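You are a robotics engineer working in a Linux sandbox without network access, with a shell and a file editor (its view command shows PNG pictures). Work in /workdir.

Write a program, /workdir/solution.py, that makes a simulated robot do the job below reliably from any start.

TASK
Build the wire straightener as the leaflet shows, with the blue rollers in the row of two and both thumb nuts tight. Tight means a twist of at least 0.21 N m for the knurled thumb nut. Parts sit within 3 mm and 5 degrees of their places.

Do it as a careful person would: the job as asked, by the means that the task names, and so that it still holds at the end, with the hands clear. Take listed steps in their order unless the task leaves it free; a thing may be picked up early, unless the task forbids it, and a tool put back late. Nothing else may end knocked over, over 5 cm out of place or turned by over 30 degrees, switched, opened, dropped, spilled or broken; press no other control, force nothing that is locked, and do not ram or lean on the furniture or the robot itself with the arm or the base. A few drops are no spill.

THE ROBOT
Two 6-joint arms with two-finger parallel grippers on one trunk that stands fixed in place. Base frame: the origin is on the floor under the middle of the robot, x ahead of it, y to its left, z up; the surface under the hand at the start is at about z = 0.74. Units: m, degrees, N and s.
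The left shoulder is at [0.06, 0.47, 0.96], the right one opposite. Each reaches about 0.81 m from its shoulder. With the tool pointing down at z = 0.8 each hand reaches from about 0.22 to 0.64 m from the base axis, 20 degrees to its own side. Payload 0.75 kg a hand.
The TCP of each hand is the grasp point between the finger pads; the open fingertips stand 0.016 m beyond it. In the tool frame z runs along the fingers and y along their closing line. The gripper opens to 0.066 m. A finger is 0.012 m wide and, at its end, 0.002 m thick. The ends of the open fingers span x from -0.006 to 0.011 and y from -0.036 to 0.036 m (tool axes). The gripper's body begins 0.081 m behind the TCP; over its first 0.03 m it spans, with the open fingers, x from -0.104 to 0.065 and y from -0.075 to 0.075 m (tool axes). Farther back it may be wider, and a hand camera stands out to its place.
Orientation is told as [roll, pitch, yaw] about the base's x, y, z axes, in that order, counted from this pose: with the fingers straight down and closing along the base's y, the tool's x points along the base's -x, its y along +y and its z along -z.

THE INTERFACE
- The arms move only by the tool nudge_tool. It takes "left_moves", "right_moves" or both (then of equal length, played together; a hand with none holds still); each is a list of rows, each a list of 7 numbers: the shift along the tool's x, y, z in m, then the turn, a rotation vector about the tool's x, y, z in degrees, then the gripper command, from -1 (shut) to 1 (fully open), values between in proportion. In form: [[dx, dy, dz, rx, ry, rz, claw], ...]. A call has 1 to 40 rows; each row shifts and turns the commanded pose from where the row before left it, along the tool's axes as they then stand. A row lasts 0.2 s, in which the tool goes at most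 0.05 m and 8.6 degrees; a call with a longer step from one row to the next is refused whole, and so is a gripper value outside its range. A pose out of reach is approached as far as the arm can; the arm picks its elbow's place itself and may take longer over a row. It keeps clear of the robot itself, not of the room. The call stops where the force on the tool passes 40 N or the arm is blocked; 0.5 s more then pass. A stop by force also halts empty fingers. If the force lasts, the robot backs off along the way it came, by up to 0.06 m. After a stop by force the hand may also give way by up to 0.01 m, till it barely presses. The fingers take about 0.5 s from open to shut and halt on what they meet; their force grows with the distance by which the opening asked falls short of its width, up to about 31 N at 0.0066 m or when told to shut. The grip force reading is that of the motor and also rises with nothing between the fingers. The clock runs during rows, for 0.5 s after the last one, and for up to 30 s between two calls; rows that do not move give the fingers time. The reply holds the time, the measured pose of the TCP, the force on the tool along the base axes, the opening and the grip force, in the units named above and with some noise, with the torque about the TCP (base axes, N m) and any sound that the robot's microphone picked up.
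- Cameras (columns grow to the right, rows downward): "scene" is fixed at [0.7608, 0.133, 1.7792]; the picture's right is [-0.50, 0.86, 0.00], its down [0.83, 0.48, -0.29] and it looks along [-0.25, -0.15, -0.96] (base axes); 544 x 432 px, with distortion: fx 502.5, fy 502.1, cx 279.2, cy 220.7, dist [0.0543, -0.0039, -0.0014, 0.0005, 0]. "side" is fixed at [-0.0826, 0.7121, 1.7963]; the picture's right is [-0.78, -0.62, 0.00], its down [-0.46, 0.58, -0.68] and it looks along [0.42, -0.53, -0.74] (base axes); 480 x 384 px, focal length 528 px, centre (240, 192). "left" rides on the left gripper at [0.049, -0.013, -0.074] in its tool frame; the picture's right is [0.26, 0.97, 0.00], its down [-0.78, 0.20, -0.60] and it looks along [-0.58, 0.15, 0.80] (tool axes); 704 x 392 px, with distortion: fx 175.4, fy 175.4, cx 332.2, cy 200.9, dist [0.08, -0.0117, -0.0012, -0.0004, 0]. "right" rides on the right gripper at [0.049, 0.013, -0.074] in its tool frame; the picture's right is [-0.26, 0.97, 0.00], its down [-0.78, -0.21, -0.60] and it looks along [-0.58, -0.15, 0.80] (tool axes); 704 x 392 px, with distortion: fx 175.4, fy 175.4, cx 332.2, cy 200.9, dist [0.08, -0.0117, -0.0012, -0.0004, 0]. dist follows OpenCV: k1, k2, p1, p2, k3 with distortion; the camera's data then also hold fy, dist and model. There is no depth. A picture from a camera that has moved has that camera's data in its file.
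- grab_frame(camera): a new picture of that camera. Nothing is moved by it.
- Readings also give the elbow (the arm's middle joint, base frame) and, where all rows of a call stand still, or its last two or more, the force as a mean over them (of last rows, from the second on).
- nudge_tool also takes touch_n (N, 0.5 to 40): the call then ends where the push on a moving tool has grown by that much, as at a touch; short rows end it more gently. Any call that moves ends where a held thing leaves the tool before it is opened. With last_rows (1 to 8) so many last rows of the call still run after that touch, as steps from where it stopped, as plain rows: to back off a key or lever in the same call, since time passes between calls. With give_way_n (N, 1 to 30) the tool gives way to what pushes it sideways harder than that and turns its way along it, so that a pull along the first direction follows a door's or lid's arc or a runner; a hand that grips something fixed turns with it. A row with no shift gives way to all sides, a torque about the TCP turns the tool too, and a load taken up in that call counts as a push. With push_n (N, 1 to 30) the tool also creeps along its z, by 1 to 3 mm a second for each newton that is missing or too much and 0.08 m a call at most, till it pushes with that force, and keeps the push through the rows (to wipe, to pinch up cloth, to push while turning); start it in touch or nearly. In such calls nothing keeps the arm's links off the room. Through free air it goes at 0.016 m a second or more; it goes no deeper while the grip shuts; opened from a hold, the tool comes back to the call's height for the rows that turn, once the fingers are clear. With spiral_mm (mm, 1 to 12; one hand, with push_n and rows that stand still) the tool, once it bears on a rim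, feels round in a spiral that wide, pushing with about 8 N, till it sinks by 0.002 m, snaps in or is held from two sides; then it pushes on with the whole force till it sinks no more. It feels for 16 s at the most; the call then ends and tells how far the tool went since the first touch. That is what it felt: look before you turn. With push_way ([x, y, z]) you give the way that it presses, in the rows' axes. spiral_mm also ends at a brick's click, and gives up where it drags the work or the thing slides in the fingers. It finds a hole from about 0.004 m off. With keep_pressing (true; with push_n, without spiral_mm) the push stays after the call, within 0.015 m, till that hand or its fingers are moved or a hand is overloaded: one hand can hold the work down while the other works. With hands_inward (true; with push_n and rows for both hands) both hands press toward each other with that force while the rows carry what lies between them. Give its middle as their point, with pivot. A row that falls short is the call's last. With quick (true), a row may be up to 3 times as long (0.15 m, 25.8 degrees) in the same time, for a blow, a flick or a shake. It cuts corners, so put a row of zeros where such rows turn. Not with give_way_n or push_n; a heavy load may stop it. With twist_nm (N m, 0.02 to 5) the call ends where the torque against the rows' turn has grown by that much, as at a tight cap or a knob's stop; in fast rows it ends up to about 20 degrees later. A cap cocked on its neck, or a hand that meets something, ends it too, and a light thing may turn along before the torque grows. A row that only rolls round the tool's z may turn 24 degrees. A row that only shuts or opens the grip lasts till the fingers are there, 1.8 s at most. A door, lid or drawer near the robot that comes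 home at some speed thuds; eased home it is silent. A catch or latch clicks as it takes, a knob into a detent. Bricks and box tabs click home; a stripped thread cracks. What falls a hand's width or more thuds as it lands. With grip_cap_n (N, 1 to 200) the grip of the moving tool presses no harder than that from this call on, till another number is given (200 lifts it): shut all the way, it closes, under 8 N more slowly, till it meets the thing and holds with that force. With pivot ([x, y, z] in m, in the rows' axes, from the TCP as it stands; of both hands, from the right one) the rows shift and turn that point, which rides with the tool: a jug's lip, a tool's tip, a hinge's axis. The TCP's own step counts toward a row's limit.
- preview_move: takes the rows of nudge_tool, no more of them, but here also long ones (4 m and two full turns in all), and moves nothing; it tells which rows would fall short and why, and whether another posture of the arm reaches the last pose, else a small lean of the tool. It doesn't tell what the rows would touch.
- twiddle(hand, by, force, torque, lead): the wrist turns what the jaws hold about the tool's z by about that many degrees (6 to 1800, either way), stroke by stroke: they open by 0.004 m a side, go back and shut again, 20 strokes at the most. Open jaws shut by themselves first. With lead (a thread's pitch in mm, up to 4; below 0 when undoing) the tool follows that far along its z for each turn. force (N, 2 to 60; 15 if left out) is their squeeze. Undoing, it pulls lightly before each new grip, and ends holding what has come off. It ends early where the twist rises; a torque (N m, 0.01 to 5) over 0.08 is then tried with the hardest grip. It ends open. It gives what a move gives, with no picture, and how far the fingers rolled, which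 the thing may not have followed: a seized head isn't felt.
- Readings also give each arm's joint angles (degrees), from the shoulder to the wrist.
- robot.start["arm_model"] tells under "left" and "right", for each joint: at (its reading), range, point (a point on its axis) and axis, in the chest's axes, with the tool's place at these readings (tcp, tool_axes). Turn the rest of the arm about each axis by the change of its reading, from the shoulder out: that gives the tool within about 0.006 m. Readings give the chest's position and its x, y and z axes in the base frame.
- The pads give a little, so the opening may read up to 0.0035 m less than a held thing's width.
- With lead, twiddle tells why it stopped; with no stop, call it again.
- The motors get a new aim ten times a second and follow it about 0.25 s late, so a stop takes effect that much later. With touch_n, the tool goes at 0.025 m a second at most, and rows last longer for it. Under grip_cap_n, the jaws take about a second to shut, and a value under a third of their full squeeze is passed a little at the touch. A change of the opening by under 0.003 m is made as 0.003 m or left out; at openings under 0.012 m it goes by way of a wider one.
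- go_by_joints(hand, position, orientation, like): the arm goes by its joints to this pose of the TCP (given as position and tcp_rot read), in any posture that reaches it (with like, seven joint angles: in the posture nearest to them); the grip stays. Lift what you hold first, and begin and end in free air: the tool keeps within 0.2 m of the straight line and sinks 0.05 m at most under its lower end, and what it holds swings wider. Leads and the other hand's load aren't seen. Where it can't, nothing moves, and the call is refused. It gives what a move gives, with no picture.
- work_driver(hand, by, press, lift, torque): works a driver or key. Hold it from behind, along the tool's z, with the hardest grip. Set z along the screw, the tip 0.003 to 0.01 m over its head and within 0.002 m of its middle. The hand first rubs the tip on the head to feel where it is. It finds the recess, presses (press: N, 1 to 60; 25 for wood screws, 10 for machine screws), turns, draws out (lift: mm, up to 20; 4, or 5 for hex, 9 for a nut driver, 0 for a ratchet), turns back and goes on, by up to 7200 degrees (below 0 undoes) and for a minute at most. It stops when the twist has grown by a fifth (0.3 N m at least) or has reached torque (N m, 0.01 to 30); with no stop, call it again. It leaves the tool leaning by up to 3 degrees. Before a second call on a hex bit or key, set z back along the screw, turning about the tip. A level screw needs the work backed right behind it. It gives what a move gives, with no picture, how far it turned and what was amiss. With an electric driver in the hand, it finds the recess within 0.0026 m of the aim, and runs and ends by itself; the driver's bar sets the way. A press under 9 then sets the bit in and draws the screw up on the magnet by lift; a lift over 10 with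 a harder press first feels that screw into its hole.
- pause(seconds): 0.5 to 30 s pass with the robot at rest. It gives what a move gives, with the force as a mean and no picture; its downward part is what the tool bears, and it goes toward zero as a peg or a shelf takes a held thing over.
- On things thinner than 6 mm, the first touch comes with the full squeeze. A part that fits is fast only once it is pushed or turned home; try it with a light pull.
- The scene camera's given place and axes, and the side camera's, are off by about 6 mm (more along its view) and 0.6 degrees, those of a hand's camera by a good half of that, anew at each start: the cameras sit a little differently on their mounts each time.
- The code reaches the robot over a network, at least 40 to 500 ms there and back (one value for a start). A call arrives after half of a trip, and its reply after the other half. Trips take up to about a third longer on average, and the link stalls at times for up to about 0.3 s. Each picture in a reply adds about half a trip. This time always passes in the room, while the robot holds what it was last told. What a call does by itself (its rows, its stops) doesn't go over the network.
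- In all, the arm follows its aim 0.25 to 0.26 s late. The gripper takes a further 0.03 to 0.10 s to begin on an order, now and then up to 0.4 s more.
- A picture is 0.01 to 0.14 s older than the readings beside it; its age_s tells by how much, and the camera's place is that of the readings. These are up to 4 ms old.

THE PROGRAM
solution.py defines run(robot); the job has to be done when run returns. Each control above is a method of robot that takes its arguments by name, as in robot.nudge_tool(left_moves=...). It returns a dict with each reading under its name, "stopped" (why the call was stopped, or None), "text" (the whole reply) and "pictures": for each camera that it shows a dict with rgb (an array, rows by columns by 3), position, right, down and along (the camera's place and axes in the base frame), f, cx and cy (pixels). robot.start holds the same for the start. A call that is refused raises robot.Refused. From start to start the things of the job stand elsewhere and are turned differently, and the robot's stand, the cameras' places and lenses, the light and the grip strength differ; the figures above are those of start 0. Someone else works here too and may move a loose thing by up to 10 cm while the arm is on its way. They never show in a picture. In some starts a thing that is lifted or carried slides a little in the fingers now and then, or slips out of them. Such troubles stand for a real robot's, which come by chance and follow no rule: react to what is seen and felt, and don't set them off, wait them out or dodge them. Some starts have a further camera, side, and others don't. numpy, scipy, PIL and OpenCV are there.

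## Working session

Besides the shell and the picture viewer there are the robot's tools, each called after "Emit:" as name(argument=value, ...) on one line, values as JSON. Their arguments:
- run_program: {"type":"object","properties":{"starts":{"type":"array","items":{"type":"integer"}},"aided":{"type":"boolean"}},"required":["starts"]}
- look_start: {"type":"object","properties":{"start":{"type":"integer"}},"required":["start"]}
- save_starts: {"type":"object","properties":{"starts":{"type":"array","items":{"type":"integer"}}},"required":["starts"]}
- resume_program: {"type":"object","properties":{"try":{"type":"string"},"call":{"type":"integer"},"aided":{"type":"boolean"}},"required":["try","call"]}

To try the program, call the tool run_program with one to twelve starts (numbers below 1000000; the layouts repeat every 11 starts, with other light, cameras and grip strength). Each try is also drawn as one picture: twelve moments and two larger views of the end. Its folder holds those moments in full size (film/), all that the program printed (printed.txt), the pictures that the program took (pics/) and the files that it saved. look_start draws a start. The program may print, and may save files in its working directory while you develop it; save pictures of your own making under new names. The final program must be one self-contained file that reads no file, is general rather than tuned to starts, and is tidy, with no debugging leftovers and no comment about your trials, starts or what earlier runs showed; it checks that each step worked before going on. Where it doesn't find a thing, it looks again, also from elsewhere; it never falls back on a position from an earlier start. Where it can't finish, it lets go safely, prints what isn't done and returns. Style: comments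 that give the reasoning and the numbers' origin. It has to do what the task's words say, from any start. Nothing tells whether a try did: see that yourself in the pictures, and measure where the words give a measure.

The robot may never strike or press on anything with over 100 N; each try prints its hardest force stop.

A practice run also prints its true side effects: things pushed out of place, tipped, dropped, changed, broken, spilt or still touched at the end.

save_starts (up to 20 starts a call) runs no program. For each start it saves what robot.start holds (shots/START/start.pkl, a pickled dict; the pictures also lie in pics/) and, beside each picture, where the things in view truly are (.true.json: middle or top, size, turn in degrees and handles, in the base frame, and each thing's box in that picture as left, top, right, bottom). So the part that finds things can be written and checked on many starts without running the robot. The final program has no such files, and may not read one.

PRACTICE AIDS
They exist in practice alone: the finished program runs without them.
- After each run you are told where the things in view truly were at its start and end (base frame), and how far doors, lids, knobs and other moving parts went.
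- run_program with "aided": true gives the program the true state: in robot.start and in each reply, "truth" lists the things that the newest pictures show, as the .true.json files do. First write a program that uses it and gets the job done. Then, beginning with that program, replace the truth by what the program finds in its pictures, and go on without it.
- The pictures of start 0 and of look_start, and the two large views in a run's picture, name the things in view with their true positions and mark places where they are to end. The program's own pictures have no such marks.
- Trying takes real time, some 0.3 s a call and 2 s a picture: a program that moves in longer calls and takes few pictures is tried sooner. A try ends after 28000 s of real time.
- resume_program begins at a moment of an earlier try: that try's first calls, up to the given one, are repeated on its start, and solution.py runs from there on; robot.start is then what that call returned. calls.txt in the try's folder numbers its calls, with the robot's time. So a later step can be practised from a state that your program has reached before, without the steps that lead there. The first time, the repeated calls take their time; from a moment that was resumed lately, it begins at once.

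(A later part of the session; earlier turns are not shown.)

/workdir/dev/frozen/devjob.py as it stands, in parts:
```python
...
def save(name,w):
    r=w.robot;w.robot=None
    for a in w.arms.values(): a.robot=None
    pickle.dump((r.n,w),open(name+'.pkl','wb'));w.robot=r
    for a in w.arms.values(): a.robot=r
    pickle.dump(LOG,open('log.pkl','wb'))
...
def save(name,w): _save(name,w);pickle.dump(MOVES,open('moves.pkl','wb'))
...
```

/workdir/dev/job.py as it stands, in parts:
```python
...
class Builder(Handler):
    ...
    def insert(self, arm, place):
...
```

View /workdir/v/final_other.png

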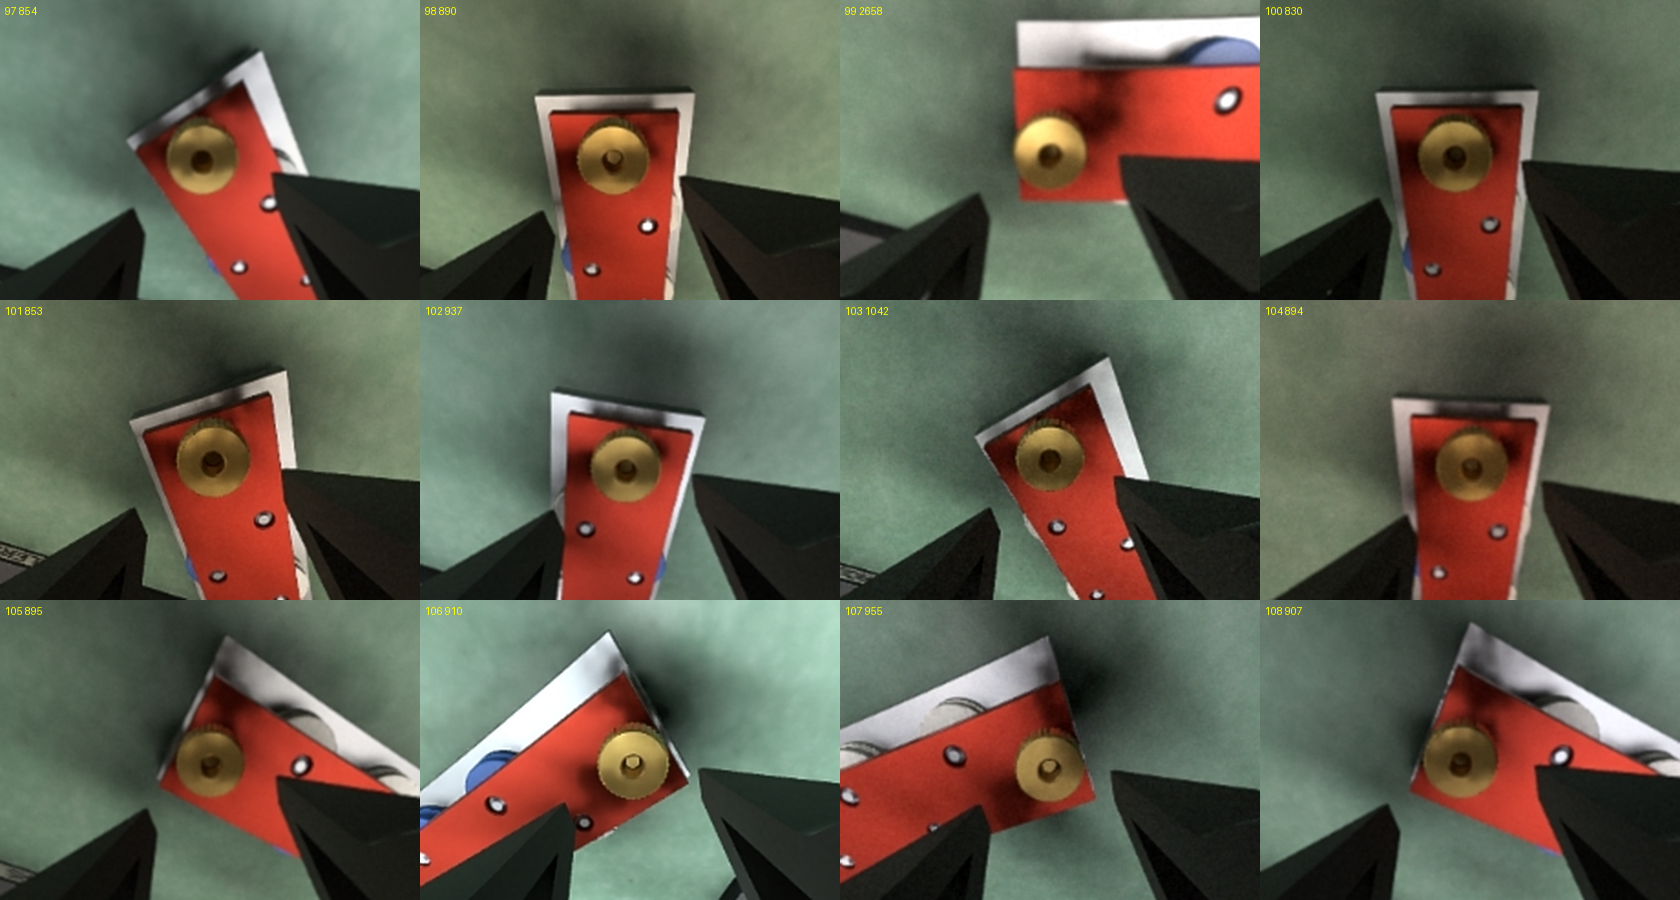

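View /workdir/v/final_99a.png

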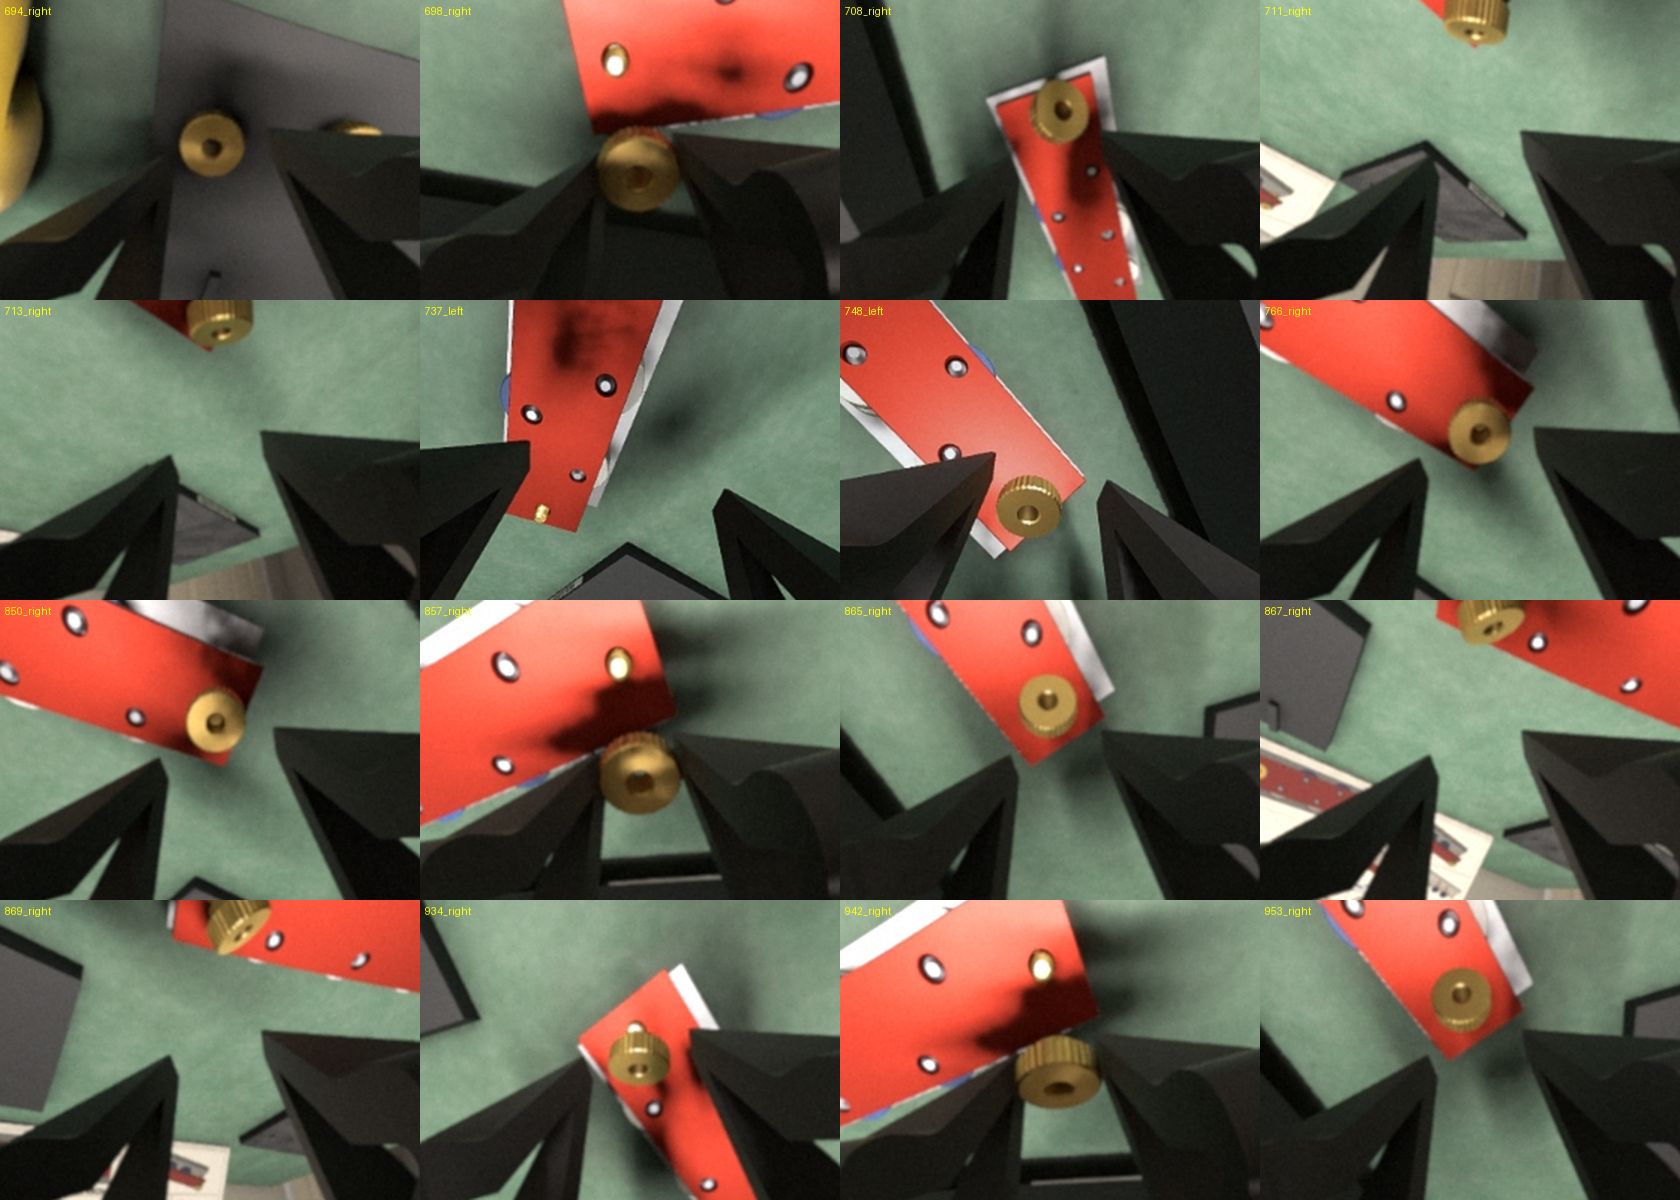

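View /workdir/v/final_99b.png

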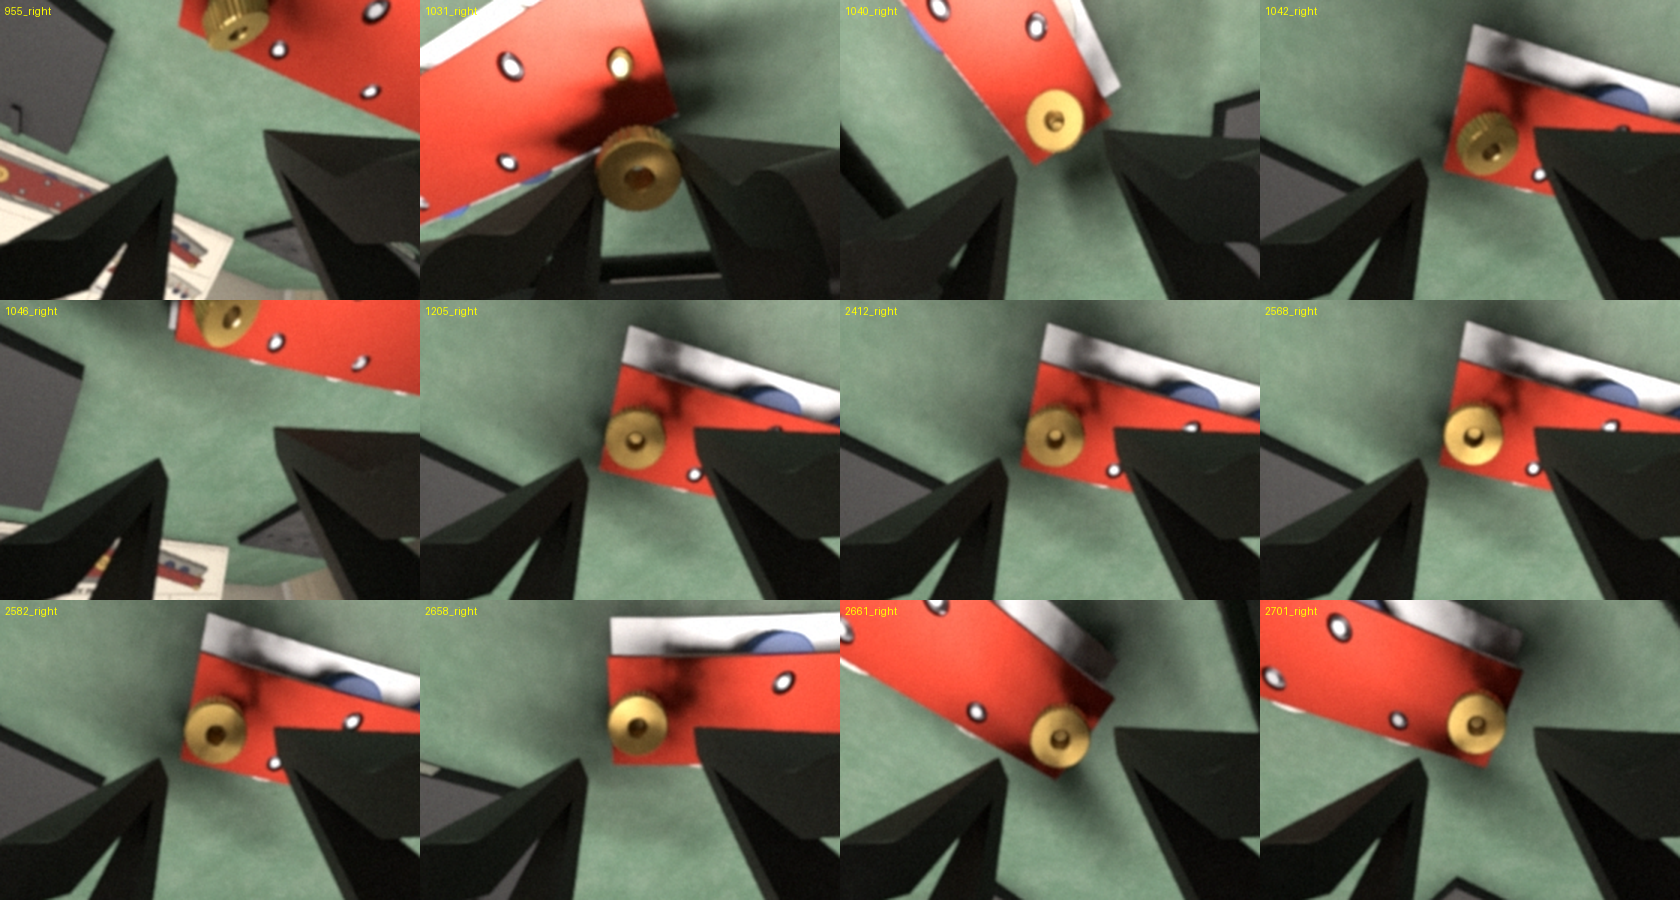

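```bash
cd /workdir; python3 - <<'E'
import glob,os,re,json
import numpy as np
for s in range(97,109):
    d=f'runs/032_start{s}'
    fs=sorted(glob.glob(d+'/pics/*.png'),key=lambda p:int(os.path.basename(p).split('_')[0]))
    ns=[(int(os.path.basename(f).split('_')[0]),os.path.basename(f).split('_')[1][0]) for f in fs]
    groups=[];cur=[ns[0]]
    for a in ns[1:]:
        if a[0]-cur[-1][0]<=3: cur.append(a)
        else: groups.append(cur);cur=[a]
    groups.append(cur)
    print(s,' '.join(f'{g[0][0]}-{g[-1][0]}({len(g)})' for g in groups if len(g)>=4))
E
sed -n 1560,1990p solution.py
```

```text
97 0-0(4) 4-50(20) 54-92(17) 132-143(6) 147-156(5) 185-210(12) 245-254(5) 288-303(8) 480-488(5) 532-540(5) 567-581(8)
98 0-0(4) 4-50(20) 54-92(17) 123-134(6) 138-149(6) 245-260(8) 288-303(8) 351-360(5) 409-420(6) 491-508(9) 549-557(5)
99 0-0(4) 4-50(20) 54-92(17) 118-129(6) 133-145(6) 170-196(12) 271-280(5) 309-317(5) 403-411(5) 708-748(20) 865-894(16) 953-983(16) 1040-1048(5)
100 0-0(4) 4-50(20) 54-92(17) 123-134(6) 138-149(6) 212-221(5) 240-255(8) 405-411(4) 415-421(4) 447-455(5) 502-510(5)
101 0-0(4) 4-50(20) 54-92(17) 131-142(6) 146-155(5) 184-209(12) 277-285(5) 356-364(5) 394-402(5) 434-442(5) 515-524(5) 540-549(5)
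102 0-0(4) 4-50(20) 54-92(17) 123-134(6) 138-149(6) 241-256(8) 307-315(5) 370-379(5) 441-486(23) 493-513(11)
103 0-0(4) 4-50(20) 54-92(17) 137-148(6) 152-164(6) 190-215(12) 249-257(5) 274-282(5) 299-316(9) 333-342(5) 399-407(5) 487-495(5) 588-597(5) 680-688(5) 701-709(5) 899-932(17)
104 0-0(4) 4-50(20) 54-92(17) 123-134(6) 138-149(6) 170-179(5) 194-212(9) 230-245(8) 272-285(6) 315-323(5) 387-396(5) 417-434(9) 452-467(8)
105 0-0(4) 4-50(20) 54-92(17) 109-120(6) 124-136(6) 159-170(6) 174-185(6) 210-235(12) 254-263(5) 282-290(5) 330-338(5) 457-467(6) 501-510(5) 548-558(6) 579-587(5) 605-613(5)
106 0-0(4) 4-51(20) 56-97(18) 114-125(6) 129-141(6) 158-169(6) 173-184(6) 218-226(5) 243-251(5) 271-286(8)
107 0-0(4) 4-52(20) 56-96(17) 117-128(6) 132-141(5) 160-186(12) 211-236(12) 272-280(5) 315-324(5) 350-359(5) 400-425(13) 447-455(5) 473-487(8) 507-519(7) 622-630(5) 652-660(5)
108 0-0(4) 4-51(20) 56-94(17) 139-150(6) 154-165(6) 190-215(12) 233-241(5) 258-266(5) 285-294(5) 312-327(8) 599-607(5)
        """Views of the base from well different angles tell the joints' errors apart."""
        views = []
        for angles in ((0, 15, 0), (25, 25, 60), (-30, 30, 50), (-25, 15, -55), (30, 35, -50)):
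            view = self.look_at(arm, self.base.p, 0.2, *angles)
            if view and self.sight(view, 'base', either_way=not views and not self.fitted):
                views.append(view)
        return views

    def sweep(self, arm, distance=0.21, shift=0.0):
        """Pictures of the arm's half of the table, each place from three or four sides."""
        views, s = [], -SIGN[arm.side]
        for k, y in enumerate((0.03, 0.17, 0.31, 0.45)):
            for x in (0.36, 0.5, 0.64)[::1 if k % 2 else -1]:
                target = np.array([x - shift, s * (y - shift) - 0.02, TABLE])
                view = self.look_at(arm, target, distance)
                if view:
                    views.append(view)
                    if self.cal.mark(arm.side).distance(target) < 0.08:
                        self.sight(view, arm.side)
        return views

    def levels(self, kind, p, margin=0.015):
        """The heights on which a part near p may stand; an axle also in a tray's hole."""
        inner = max(min(np.array(thing.shape.boxes[0][:2]) - abs(thing.own(p)[:2])) for thing in self.trays + [self.base])
        # On an axle, a part sits round the pin and so 8.6 mm below the top.
        tops = [part.bounds[1][2] - 0.0086 * (part.kind == 'axle') for part in self.built
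                if part.distance(np.r_[p[:2], part.p[2]]) < margin]
        in_hole = kind == 'axle' and inner > 0.005 and self.base.distance(np.r_[p[:2], DECK]) > 0.003
        return [level for level, may in ((TABLE, inner < margin), (DECK, inner > -margin), (max(tops, default=0), tops),
                                         (DECK - 0.012, in_hole)) if may]

    def misfit(self, part):
        """By how much, beyond 2.5 mm, the part would hover, lean on nothing or be sunk into something."""
        hover = min(abs(part.foot - level) for level in self.levels(part.kind, part.p, 0.003 if part.upright else 0.02))
        caught = max(overlap(part, thing) for thing in self.posts + self.built)
        if part.kind == 'axle' and part.upright:
            return max(max(hover, caught + 0.002) - 0.0025, 0)
        solids = self.trays + [self.base, self.fixtures[1]]
        sunk = max(caught, *[overlap(part, thing) for thing in solids])
        tilt = deg(part.tilt) if part.kind not in SYMMETRIC else 90 - abs(90 - deg(part.tilt))
        if min(abs(tilt - resting) for resting in RESTING[part.kind]) > 12:
            sunk = max(sunk, min(0.008, *[-overlap(part, thing) for thing in solids + self.loose + self.built]))
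        # Caught between the fitted parts, it may lodge at any height.
        return max(max(min(hover, -caught), sunk) - 0.0025, 0)

    def recognise(self, views, region, kinds):
        """Add the parts that the views show in that region of TOP to the loose ones."""
        leaflet = self.fixtures[1]
        ahead = (TOP - leaflet.p) @ unit(leaflet.R[:, 0] * [1, 1, 0])
        region = region & (abs(TOP[..., 1]) < 0.57) & ((ahead < -0.006) | (abs(leaflet.own(TOP)[..., 1]) > 0.215))
        for cloth in self.fixtures[2:]:
            region[cloth.near(TOP + 0.745 * EZ, 0.001)] = False
        for view in views:
            view.place(self.cal).blanks = self.fixtures[1:] + self.posts
        heights = [0.748, 0.757, 0.768] + [0.792] * bool(self.fitted)       # on the table, leaning, on a tray, on the assembly
        for kind in kinds:
            # The base has the colour of axles and white rollers: there, try all places if one is lacking.
            on_base = region & self.base.near(TOP + DECK * EZ, 0.003) & (kind in ('axle', 'white'))
            for seed in seeds(kind, views, region & ~on_base, heights)[:2 * COUNT[kind] + 3]:
                self.consider(kind, seed, views)
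            for seed in TOP[::7, ::7][on_base[::7, ::7]] if kind in self.lacking() and self.fetched[kind] else ():
                self.consider(kind, seed, views)
            # No more of a kind can be loose than are left to fit: the weakest finds are the false ones.
            found = sorted((part for part in self.loose if part.kind == kind), key=lambda part: -part.score)
            spare = found[self.left_to_fit(kind):]
            self.loose = [part for part in self.loose if part not in spare]

    def consider(self, kind, seed, views):
        taken = [part for part in self.loose + self.built if part.score > 1.1 or part.kind in (kind, 'plate')]
        if any(part.distance(seed + z * EZ) < 0.004 for part in taken for z in (0.748, 0.766)):
            return
        others = [thing for thing in self.hiding(seed + DECK * EZ) if thing not in self.loose or thing.score > 1.1]
        levels = self.levels(kind, seed)
        near = best_views(seed + max(DECK, *levels) * EZ, views, others)
        if not near:
            return
        part = identify(kind, seed, near, levels, self.misfit, others)
        part.score -= 0.2 * any(norm(part.p - p) < 0.015 for p in self.false_finds[kind])
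        rivals = [other for other in self.loose if other.kind != 'plate' and overlap(part, other) > 0.004]
        # From above, a fitted nut also passes for a loose one that lies on top of it.
        twin = any(other.kind == kind and overlap(part, other) > (-0.005 if kind == 'nut' else 0.0015) for other in self.built)
        good = part.score > 0.7 and not twin and all(part.score > other.score for other in rivals)
        if self.misfit(part) == 0:
            nearest = min(self.levels(kind, part.p, 0.02), key=lambda level: abs(level - part.foot))
            part = part.resting_on(nearest).scored(part.score)
        part.sure = part.upright and part.score > 1.1
        if good:
            self.loose = [other for other in self.loose if other not in rivals] + [part]

    def left_to_fit(self, kind):
        return COUNT[kind] - sum(part.kind == kind for part in self.fitted)

    def lacking(self):
        return [kind for kind in COUNT if sum(part.kind == kind for part in self.loose) < self.left_to_fit(kind)]

    def seen_again(self, part, views):
        """The part as the views have it, near where it was, with its score."""
        others = self.hiding(part.p, but=part)
        for view in views:
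            view.blanks = self.fixtures[1:]
        if part.kind == 'plate':
            prior = spread(0.003, 0.0015, 0.5, 1.5)
        else:
            prior = spread(0.004, 0.0007, 0.3, 0.3) if part.upright else spread(0.004, 0.001, 3, 7)
        seen = part.nudged(locate(part, views, prior, others).x)
        seen.score, seen.sure = credit(seen, views, others), part.sure
        return seen

    def look_around(self, p, radius):
        """Bring what is known within `radius` of p up to date, from several sides."""
        arm, p = self.nearest_arm(p), np.r_[p[:2], 0.752]
        arm.open_to(0.066)
        if radius < 0.05:
            views = self.look_from(arm, p, 0.14, (-35, 30, -40), (0, 8, 0), (35, 30, 40))
        else:
            spots = [p] + list(p + 0.6 * radius * heading(np.arange(6) * np.pi / 3))
            views = [view for spot in spots for view in self.look_from(arm, np.r_[max(spot[0], 0.26), spot[1:]], 0.18, ())]
        for part in [part for part in self.loose if norm((part.p - p)[:2]) < radius]:
            near = best_views(part.p, views, self.hiding(part.p, but=part))
            if near and self.seen_again(part, near).score < 0.85:
                self.loose.remove(part)
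        known = list(self.loose)
        if views:
            self.recognise(views, norm((TOP - p)[..., :2], axis=2) < radius, self.lacking())
        for part in self.loose:
            part.sure |= part not in known and (radius < 0.05 or part.score > 1.2)

    def search(self, kind):
        """Go over the whole table for parts of that kind, from other places each time."""
        if kind == 'plate':
            for views in self.overhead_views():
                rough = find_plate(views, self.fixtures[1:2])
                if self.base.distance(rough.p) < 0.025:     # then it lies on the studs and pins
                    rough = find_plate(views, self.fixtures[1:2], DECK + 0.04)
                if self.add_plate(rough):
                    return
        for distance, shift in ((0.2, 0.07), (0.17, 0.035), (0.24, 0.1)) if kind != 'plate' else ():
            for side in list(SIGN)[::1 if kind in ('axle', 'bush') else -1]:
                self.arms[side].open_to(0.066)
                self.recognise(self.sweep(self.arms[side], distance, shift), TOP[..., 1] * SIGN[side] < 0.06, self.lacking())
                if any(part.kind == kind for part in self.loose):
                    return
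        raise Trouble(f'no further {NAME[kind]} was found')


# ============================================================================ taking up and putting down

Plan = namedtuple('Plan', 'cost side hold part stance direct', defaults=(np.inf,) + (None,) * 5)
WIDE = 0.042                            # the opening round a post or nut: 7 mm to each side of the knurl
SPARE_ROOM = {'left': np.array([0.34, 0.22, TABLE]), 'right': np.array([0.34, -0.26, TABLE])}


class Handler(Workplace):
    """Takes parts up, puts them aside and tows the base."""

    def seat_stance(self, side, hold, seat, things):
        if by_its_ends(hold) or abs(slant_of(hold)) > (4 if hold.kind == 'nut' else 66):
            return Stance()
        # Should the fingertips come down on the rollers first, the plate drops the last bit by itself.
        seat = seat.raised(0.005 if hold.kind == 'plate' else 0.002)
        return stance(side, hold, seat, width_of(hold) + 0.006, things, higher=0)

    def plan(self, parts, seat=None, ignoring=()):
        """The cheapest way to take one of the parts, for that seat or else to put it aside."""
        kind, best = parts[0].kind, Plan()
        things = [thing for thing in self.things() if thing not in ignoring]
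        at_seat = [thing for thing in things if [thing] != parts]
        for skewed in (False, True):
            # Of the turned parts, only one that lies on its side can swing round between the fingers.
            these = [part for part in parts if not skewed or kind == 'plate' or abs(part.R[2, 2]) < 0.4]
            options = []
            for side, hold in itertools.product(SIGN, holds(kind, skewed) if these and best.cost == np.inf else ()):
                then = squeezed(hold)
                direct = self.seat_stance(side, then, seat, at_seat).cost if seat and not (skewed and kind == 'plate') else np.inf
                unsafe = (skew_of(hold) / 20) ** 2
                if kind == 'plate':     # it is thin, and held far from its middle it would sag in the fingers
                    unsafe = (skew_of(hold) / 4) ** 2 + (norm(hold.p - PAD) / 0.02) ** 2
                onward = min(direct, detour_cost(then))
                options.append((onward + unsafe + (slant_of(then) / 90) ** 2, side, hold, onward == direct))
            for onward, side, hold, direct in sorted(options, key=lambda option: option[0]):
                for part in these if onward < best.cost else ():
                    pose = stance(side, hold, part, opening_for(hold), [thing for thing in things if thing is not part])
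                    if onward + pose.cost < best.cost:
                        best = Plan(onward + pose.cost, side, hold, part, pose, direct)
        return best

    def doubt(self, part):
        """Forget the part and look closely at where it was."""
        self.loose.remove(part)
        if part.kind == 'plate':
            self.add_plate(part)
            return
        self.look_around(part.p, 0.03)
        if not any(norm(other.p - part.p) < 0.03 for other in self.loose if other.kind == part.kind):
            self.false_finds[part.kind].append(part.p)
            if part.sure:               # it was there, so it has been moved
                self.look_around(part.p, 0.13)

    def balked_before(self, part):
        """Tells whether a grasp was given up at this spot already, and keeps the spot in mind."""
        self.balked.append(part.p)
        return any(norm(part.p - p) < 0.004 for p in self.balked[:-1])

    def take(self, parts, seat=None):
        """Take one of the parts up and give the plan for that; None if a closer look came first."""
        plan = self.plan(parts, seat)
        part = plan.part or min(parts, key=lambda part: part.sure)
        if not part.sure:
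            return self.doubt(part)
        if not plan.part:
            return self.make_room(parts)
        arm, opening = self.arms[plan.side], opening_for(plan.hold)
        arm.open_to(opening)
        self.travel(arm, plan.stance.p + 0.035 * EZ, plan.stance.R)
        # Seen from the posture of the grasp, the errors of the arm's model all but cancel.
        seen = self.seen_again(part, [arm.look()])
        if seen.score < 0.75:
            if not self.balked_before(part):
                return self.doubt(part)
            seen = part                 # a look from three sides has borne it out since
        self.loose[self.loose.index(part)] = seen
        pose = stance(arm.side, plan.hold, seen, opening, self.things(but=seen), [plan.stance.spin])
        if pose.cost == np.inf and self.balked_before(part):
            # Then the shift is the arm's own error, which holds for the part's neighbours too.
            pose = plan.stance._replace(p=plan.stance.p + np.maximum(seen.p - part.p, [-1, -1, 0]))
        if pose.cost == np.inf or norm(seen.p - part.p) > 0.008:
            return None
        over = pose.p + 0.023 * EZ
        arm.play(arm.path_to(over, pose.R, 0.01) + arm.path_to(pose.p, pose.R, 0.007, (over, pose.R)))
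        arm.settle(pose.p, pose.R, 0.0012, 4)
        hold = seen.inside(*arm.pose)
        arm.grip(0)
        if not -0.0045 < arm.gap - width_of(plan.hold) < 0.007:
            arm.grip(opening)
            seen.sure = False
            raise Miss(f'the fingers missed the {NAME[part.kind]}', seen.p)
        arm.held, self.fetched[part.kind] = squeezed(hold), True
        self.loose.remove(seen)
        # Held squarely, a part reads up to 2 mm less than its width, never more.
        return plan._replace(direct=plan.direct and arm.gap < width_of(plan.hold) + 0.0012)

    def make_room(self, parts):
        """None of the parts can be taken: put aside a neighbour that is in the way, or draw the base off."""
        others = [other for other in self.loose if other not in parts and other.kind != 'plate']
        near = sorted(others, key=lambda other: min(norm(other.p - part.p) for part in parts))[:4]
        for group in [[other] for other in near] + [near]:
            if self.plan(parts, ignoring=group).part:
                for other in group:
                    if self.plan([other]).part:
                        return self.clear_away(other)
        for part in parts:
            part.sure = False
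        beside = [part for part in parts if 0.002 < self.base.distance(np.r_[part.p[:2], 0.75]) < 0.05]
        towing = beside and self.plan_tow(beside[0])
        if towing:
            self.tow(*towing[:3])
            return self.find_base_again()
        raise Miss(f'the {NAME[parts[0].kind]} is out of reach', parts[0].p)

    def clear_away(self, part, keep_off=()):
        plan = self.take([part])
        if plan:
            self.put_aside(self.arms[plan.side], keep_off)

    def free_spots(self, side, keep_off):
        """Places on the bare table near the arm, the roomiest first."""
        spots = SPARE_ROOM[side] + lattice(np.arange(-0.06, 0.061, 0.03), np.arange(-0.18, 0.181, 0.03), [0.01]).reshape(-1, 3)
        room = np.min([thing.distance(spots) for thing in self.things() + list(keep_off)], 0)
        return spots[np.argsort(0.15 * norm(spots - SPARE_ROOM[side], axis=1) - np.minimum(room, 0.07))]

    def put_down_options(self, side, hold, spot):
        """The cost and tool pose of each way to put the part down there, and how it will then rest."""
        things, gap = self.things(), width_of(hold) + 0.008
        if stands_up(hold, slack=4):
            part = Thing(hold.kind, spot, rz(np.pi / 2)).resting_on(TABLE)
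            righted = hold.at(hold.p, ry(-rad(tilt_left(hold)) * (hold.kind != 'axle')) @ hold.R)
            pose = stance(side, righted, part.raised(0.003), gap, things, higher=0.02)
            yield pose.cost, pose, part
        elif hold.kind != 'plate':
            for way in rad(np.arange(0, 360, 20)):
                part = Thing(hold.kind, spot, rz(way) @ ry(rad(RESTING[hold.kind][1]))).resting_on(TABLE)
                pose = stance(side, hold, part.raised(0.003), gap, things, higher=0.02)
                # Lay it so that it can be stood up from the next hold.
                onward = [detour_cost(head_up(then)) + stance(side, then, part, opening_for(then), things).cost
                          for then in holds(hold.kind, False) if pose.cost < np.inf and stands_up(head_up(then))]
                yield pose.cost + min(onward + [20]), pose, part

    def put_aside(self, arm, keep_off=()):
        def lowered(p, R):
            """As far down as the part, or else a fingertip, lets the hand go."""
            return p - EZ * clearances([(p, R)], arm.gap, [], arm.held)[0]

        spots = self.free_spots(arm.side, keep_off)
        for spot in spots:
            cost, (*_, p, R), part = min(self.put_down_options(arm.side, arm.held, spot), key=lambda option: option[0])
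            if cost < np.inf and all(max(overlap(part, thing), overlap(thing, part)) < -0.005 for thing in self.things()):
                part.sure = part.kind != 'plate'
                break
        else:                           # there is no good way, so it may rest anyhow
            p, R = spots[0], upright_over(arm.side, spots[0], 0)
            part = arm.held.carried(p, R).resting_on(TABLE)
        self.travel(arm, lowered(p, R) + 0.028 * EZ, R)
        self.check_hold(arm, arm.look())
        p = lowered(p, R)
        arm.line(p, R, 0.006, touching=True)
        if lowered(*arm.pose)[2] < arm.pose[0][2] - 0.001:
            arm.line(p - 0.001 * EZ, R, 0.003, touching=True)
        self.loose.append(part.at(np.r_[arm.load.p[:2], part.p[2]], part.R))
        self.loose[-1].sure = part.sure
        arm.let_go()
        arm.line(p + 0.04 * EZ, R, 0.01)

    def check_hold(self, arm, view):
        """Measure how the part sits in the fingers, as it may have swung or slid down. Tells whether that is clear."""
        axes = np.kron(np.eye(2), view.tool[1])
        usual = axes @ np.diag(np.r_[0.0015, 0.0006, 0.001, rad([0.7, 2, 0.7])] ** 2) @ axes.T
        slid = usual + spread(0, 0.003, 0, 0)
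        load, fits = arm.held.carried(*view.tool), []
        # One picture hardly tells nearer from smaller, so a rarer cause has to fit better by a margin.
        for slide, prior, margin in [(0, usual, 0), (0, 9 * usual, 0.08)] + [(z, slid, 0.06) for z in (0.005, 0.01, 0.015)]:
            seen = load.raised(-slide)
            x = locate(seen, [view], prior).x
            edges = quality(seen.nudged(x), [view])[0]
            fits.append((edges - margin - 0.008 * min(surprise(x, prior), 15), edges, seen.nudged(x)))
            if fits[0][0] > 0.65:
                break
        _, edges, seen = max(fits, key=lambda fit: fit[0])
        if edges < 0.33:
            return False
        # How far it has slid doesn't show from within 25 degrees of straight above: a slight slide is then left out.
        ray, shift = unit(view.p - seen.p), seen.p - load.p
        from_above, slight = ray[2] > 0.9, norm(shift) < 0.005
        if from_above and slight:
            seen = seen.at(seen.p - ray * shift[2] / ray[2], seen.R)
        arm.held = seen.inside(*view.tool)
        return slight or not from_above

    # ------------------------------------------------------------------------ towing

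    def plan_tow(self, away_from=None):
        """The best way, if any, to pull the base by one of its posts to where both hands can work on it.

        It ends a finger's room farther from the part `away_from`.
        """
        base, options = self.base, []
        goals = lattice(np.arange(0.285, 0.48, 0.015), np.arange(-0.32, 0.08, 0.015), [DECK]).reshape(-1, 1, 1, 3)
        t, bows = np.linspace(0, 1, 17)[:, None], np.linspace(-1.2, 1.2, 7)[:, None, None]
        for end, post in enumerate(self.posts):
            chord = goals - post.p
            ways = (post.p + t * chord + t * (1 - t) * bows * np.cross(EZ, chord)).reshape(-1, len(t), 3)
            backs, steps = towed(unit(base.p - post.p), ways), np.diff(ways, axis=1)
            pushed = (unit(steps) * backs[:, 1:]).sum(2).max(1)         # a pushed trailer jackknifes
            middles = ways[:, -1] + 0.094 * backs[:, -1]
            costs = 4 * (awkwardness(middles, backs[:, -1], self.left_needed) ** 2).sum(0)
            costs += (30 if self.fitted else 3) * norm(steps, axis=2).sum(1)
            if away_from:
                spot = np.r_[away_from.p[:2], 0.75]
                own = [((spot - middles) * axis).sum(1) for axis in (backs[:, -1], np.cross(EZ, backs[:, -1]), EZ)]
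                costs[base.shape.distance(np.transpose(own)) < base.distance(spot) + 0.025] = np.inf
            bent = 1 - (unit(steps[:, 0]) * unit(steps[:, -1])).sum(1)
            costs += np.where((pushed > 0.35) | (ways[..., 0].min(1) < min(0.28, post.p[0])), np.inf, bent / 2)
            options += [(costs[k], end, ways[k], backs[k]) for k in np.argsort(costs)[:150] if costs[k] < np.inf]
        outline, best = base.shape.skin[base.shape.skin[:, 2] == 0][::5] - 0.012 * EZ, (np.inf,)
        parts = [part for part in self.loose if part.kind != 'plate' or part.p[2] < DECK]
        for cost, end, way, backs in sorted(options, key=lambda option: option[0]):
            if cost > best[0]:
                break
            poses = [base.at(p + 0.094 * back, rz(azimuth(back) + np.pi * end)) for p, back in zip(way[::2], backs[::2])]
            # What lies close by at the start is in the way only if the base comes closer still.
            swept = np.array([pose.world(outline) for pose in poses])
            for thing in self.trays + self.fixtures[1:2] + [away_from] * bool(away_from):
                gaps = thing.distance(swept).min(1)
                cost += (max(min(gaps[0], 0.012) - gaps.min(), 0) / 0.008) ** 2
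            gaps = np.array([pose.distance(np.reshape([np.r_[part.p[:2], 0.75] for part in parts], (-1, 3))) for pose in poses])
            in_the_way = [part for part, gap in zip(parts, gaps.T) if gap.min() < min(gap[0] - 0.004, part.shape.radius + 0.012)]
            cost += 1.2 * len(in_the_way)
            # With the plate on, the handle is what stands out of it: the stud or its nut.
            post = Thing('post', way[0] + 0.027 * self.covered * EZ, rz(azimuth(way[len(way) // 2] - way[0])))
            for side, slant in itertools.product(SIGN, (0, 15, 28)) if cost < best[0] else ():
                # The pads' faces take the pull, so the fingers close along it.
                pose = stance(side, across('post', slant), post, WIDE, self.things(), rad([90, 70, 110, -90, -70, -110]))
                if pose.cost < np.inf:
                    # The shoulder stalls where the pull has a lever of about 0.6 m round it.
                    lever = abs(np.cross(way[1:] - SHOULDER[side], unit(np.diff(way, axis=0)))[:, 2]).max()
                    total = cost + pose.cost / 2 + reach_cost(side, pose.p + way[-1] - way[0], pose.R)
                    total += (max(lever - 0.4, 0) / 0.12) ** 2
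                    if total < best[0]:
                        best = total, self.arms[side], pose, way, poses, in_the_way
        return best[1:]

    def tow(self, arm, pose, way):
        arm.open_to(WIDE)
        self.travel(arm, pose.p + 0.05 * EZ, pose.R)
        base = self.sight(arm.look(), 'base')
        if not base:
            return
        error = min(base.world(POSTS) - way[0], key=norm)
        points = pose.p + way - way[0] + error * np.linspace(1, 0, len(way))[:, None]
        arm.line(points[0], pose.R, 0.012)
        arm.grip(0)
        # Under the base's drag the soft joints trail by several degrees: lead them by what they trail.
        lead, aim = np.zeros(6), arm.q
        for point in np.r_[points[1:], points[-1:]]:
            goal = self.cal.joints(arm.side, point, pose.R)
            p, R = chain(arm.side, goal + lead)[:2]
            last, aim = aim, joints_for(arm.side, np.maximum(p, [NEAREST_X, -1, 0]), R)
            if arm.gap < 0.003 or not arm.play([(last + aim) / 2, aim], touching=True):
                break
            lead = aim - goal + 0.6 * (goal - arm.q)
        arm.let_go(WIDE)

    def bring_base_near(self):
        """Where it starts, neither hand can stand upright over both posts, as turning a nut needs."""
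        towing = self.plan_tow()
        if not towing:
            raise Trouble('the base cannot be brought within reach')
        arm, pose, way, poses, in_the_way = towing
        if in_the_way:
            return self.clear_away(in_the_way[0], poses)
        self.tow(arm, pose, way)
        self.find_base_again()


# ============================================================================ building

# The height of each part's middle over the base's top, and the heights over that seat at which
# its bore or pin meets a rim on the way down.
SEATS = {'axle': (0.0105, (0.012,)), 'bush': (0.014, (0.029, 0.02)), 'white': (0.015, (0.026, 0.017)),
         'blue': (0.015, (0.026, 0.017)), 'plate': (0.0275, (0.0175, 0.009)), 'nut': (0.038, (0.011,))}
UNDER = {'axle': (), 'bush': ('axle',), 'white': ('bush',), 'blue': ('bush',), 'plate': ('white', 'blue'), 'nut': ()}
# The leaflet's steps.
```

```bash
cd /workdir; cat > dev/mont2.py <<'E'
import glob,os,sys
from PIL import Image, ImageDraw
def mont(items,out,cols=6,W=320,H=230,crop=(170,20,490,250)):
    fs=[]
    for s,a,b in items:
        g=sorted(glob.glob(f'/workdir/runs/032_start{s}/pics/*.png'),key=lambda p:int(os.path.basename(p).split('_')[0]))
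        fs+=[(s,f) for f in g if a<=int(os.path.basename(f).split('_')[0])<=b and ('left' in f or 'right' in f)]
    M=Image.new('RGB',(cols*W,((len(fs)+cols-1)//cols)*H))
    for i,(s,f) in enumerate(fs):
        im=Image.open(f).convert('RGB').crop(crop).resize((W,H),Image.LANCZOS)
        ImageDraw.Draw(im).text((5,5),f'{s} {os.path.basename(f)[:-4]}',fill=(255,255,0))
        M.paste(im,((i%cols)*W,(i//cols)*H))
    M.save(out); print(out,len(fs))
E
python3 - <<'E'
import sys; sys.path.insert(0,'/workdir/dev')
from mont2 import mont
mont([(102,415,530)],'/workdir/v/ev102.png')
mont([(103,866,952)],'/workdir/v/ev103.png')
mont([(107,385,440),(107,495,530)],'/workdir/v/ev107.png')
E
```

```text
/workdir/v/ev102.png 35
/workdir/v/ev103.png 20
/workdir/v/ev107.png 23
```

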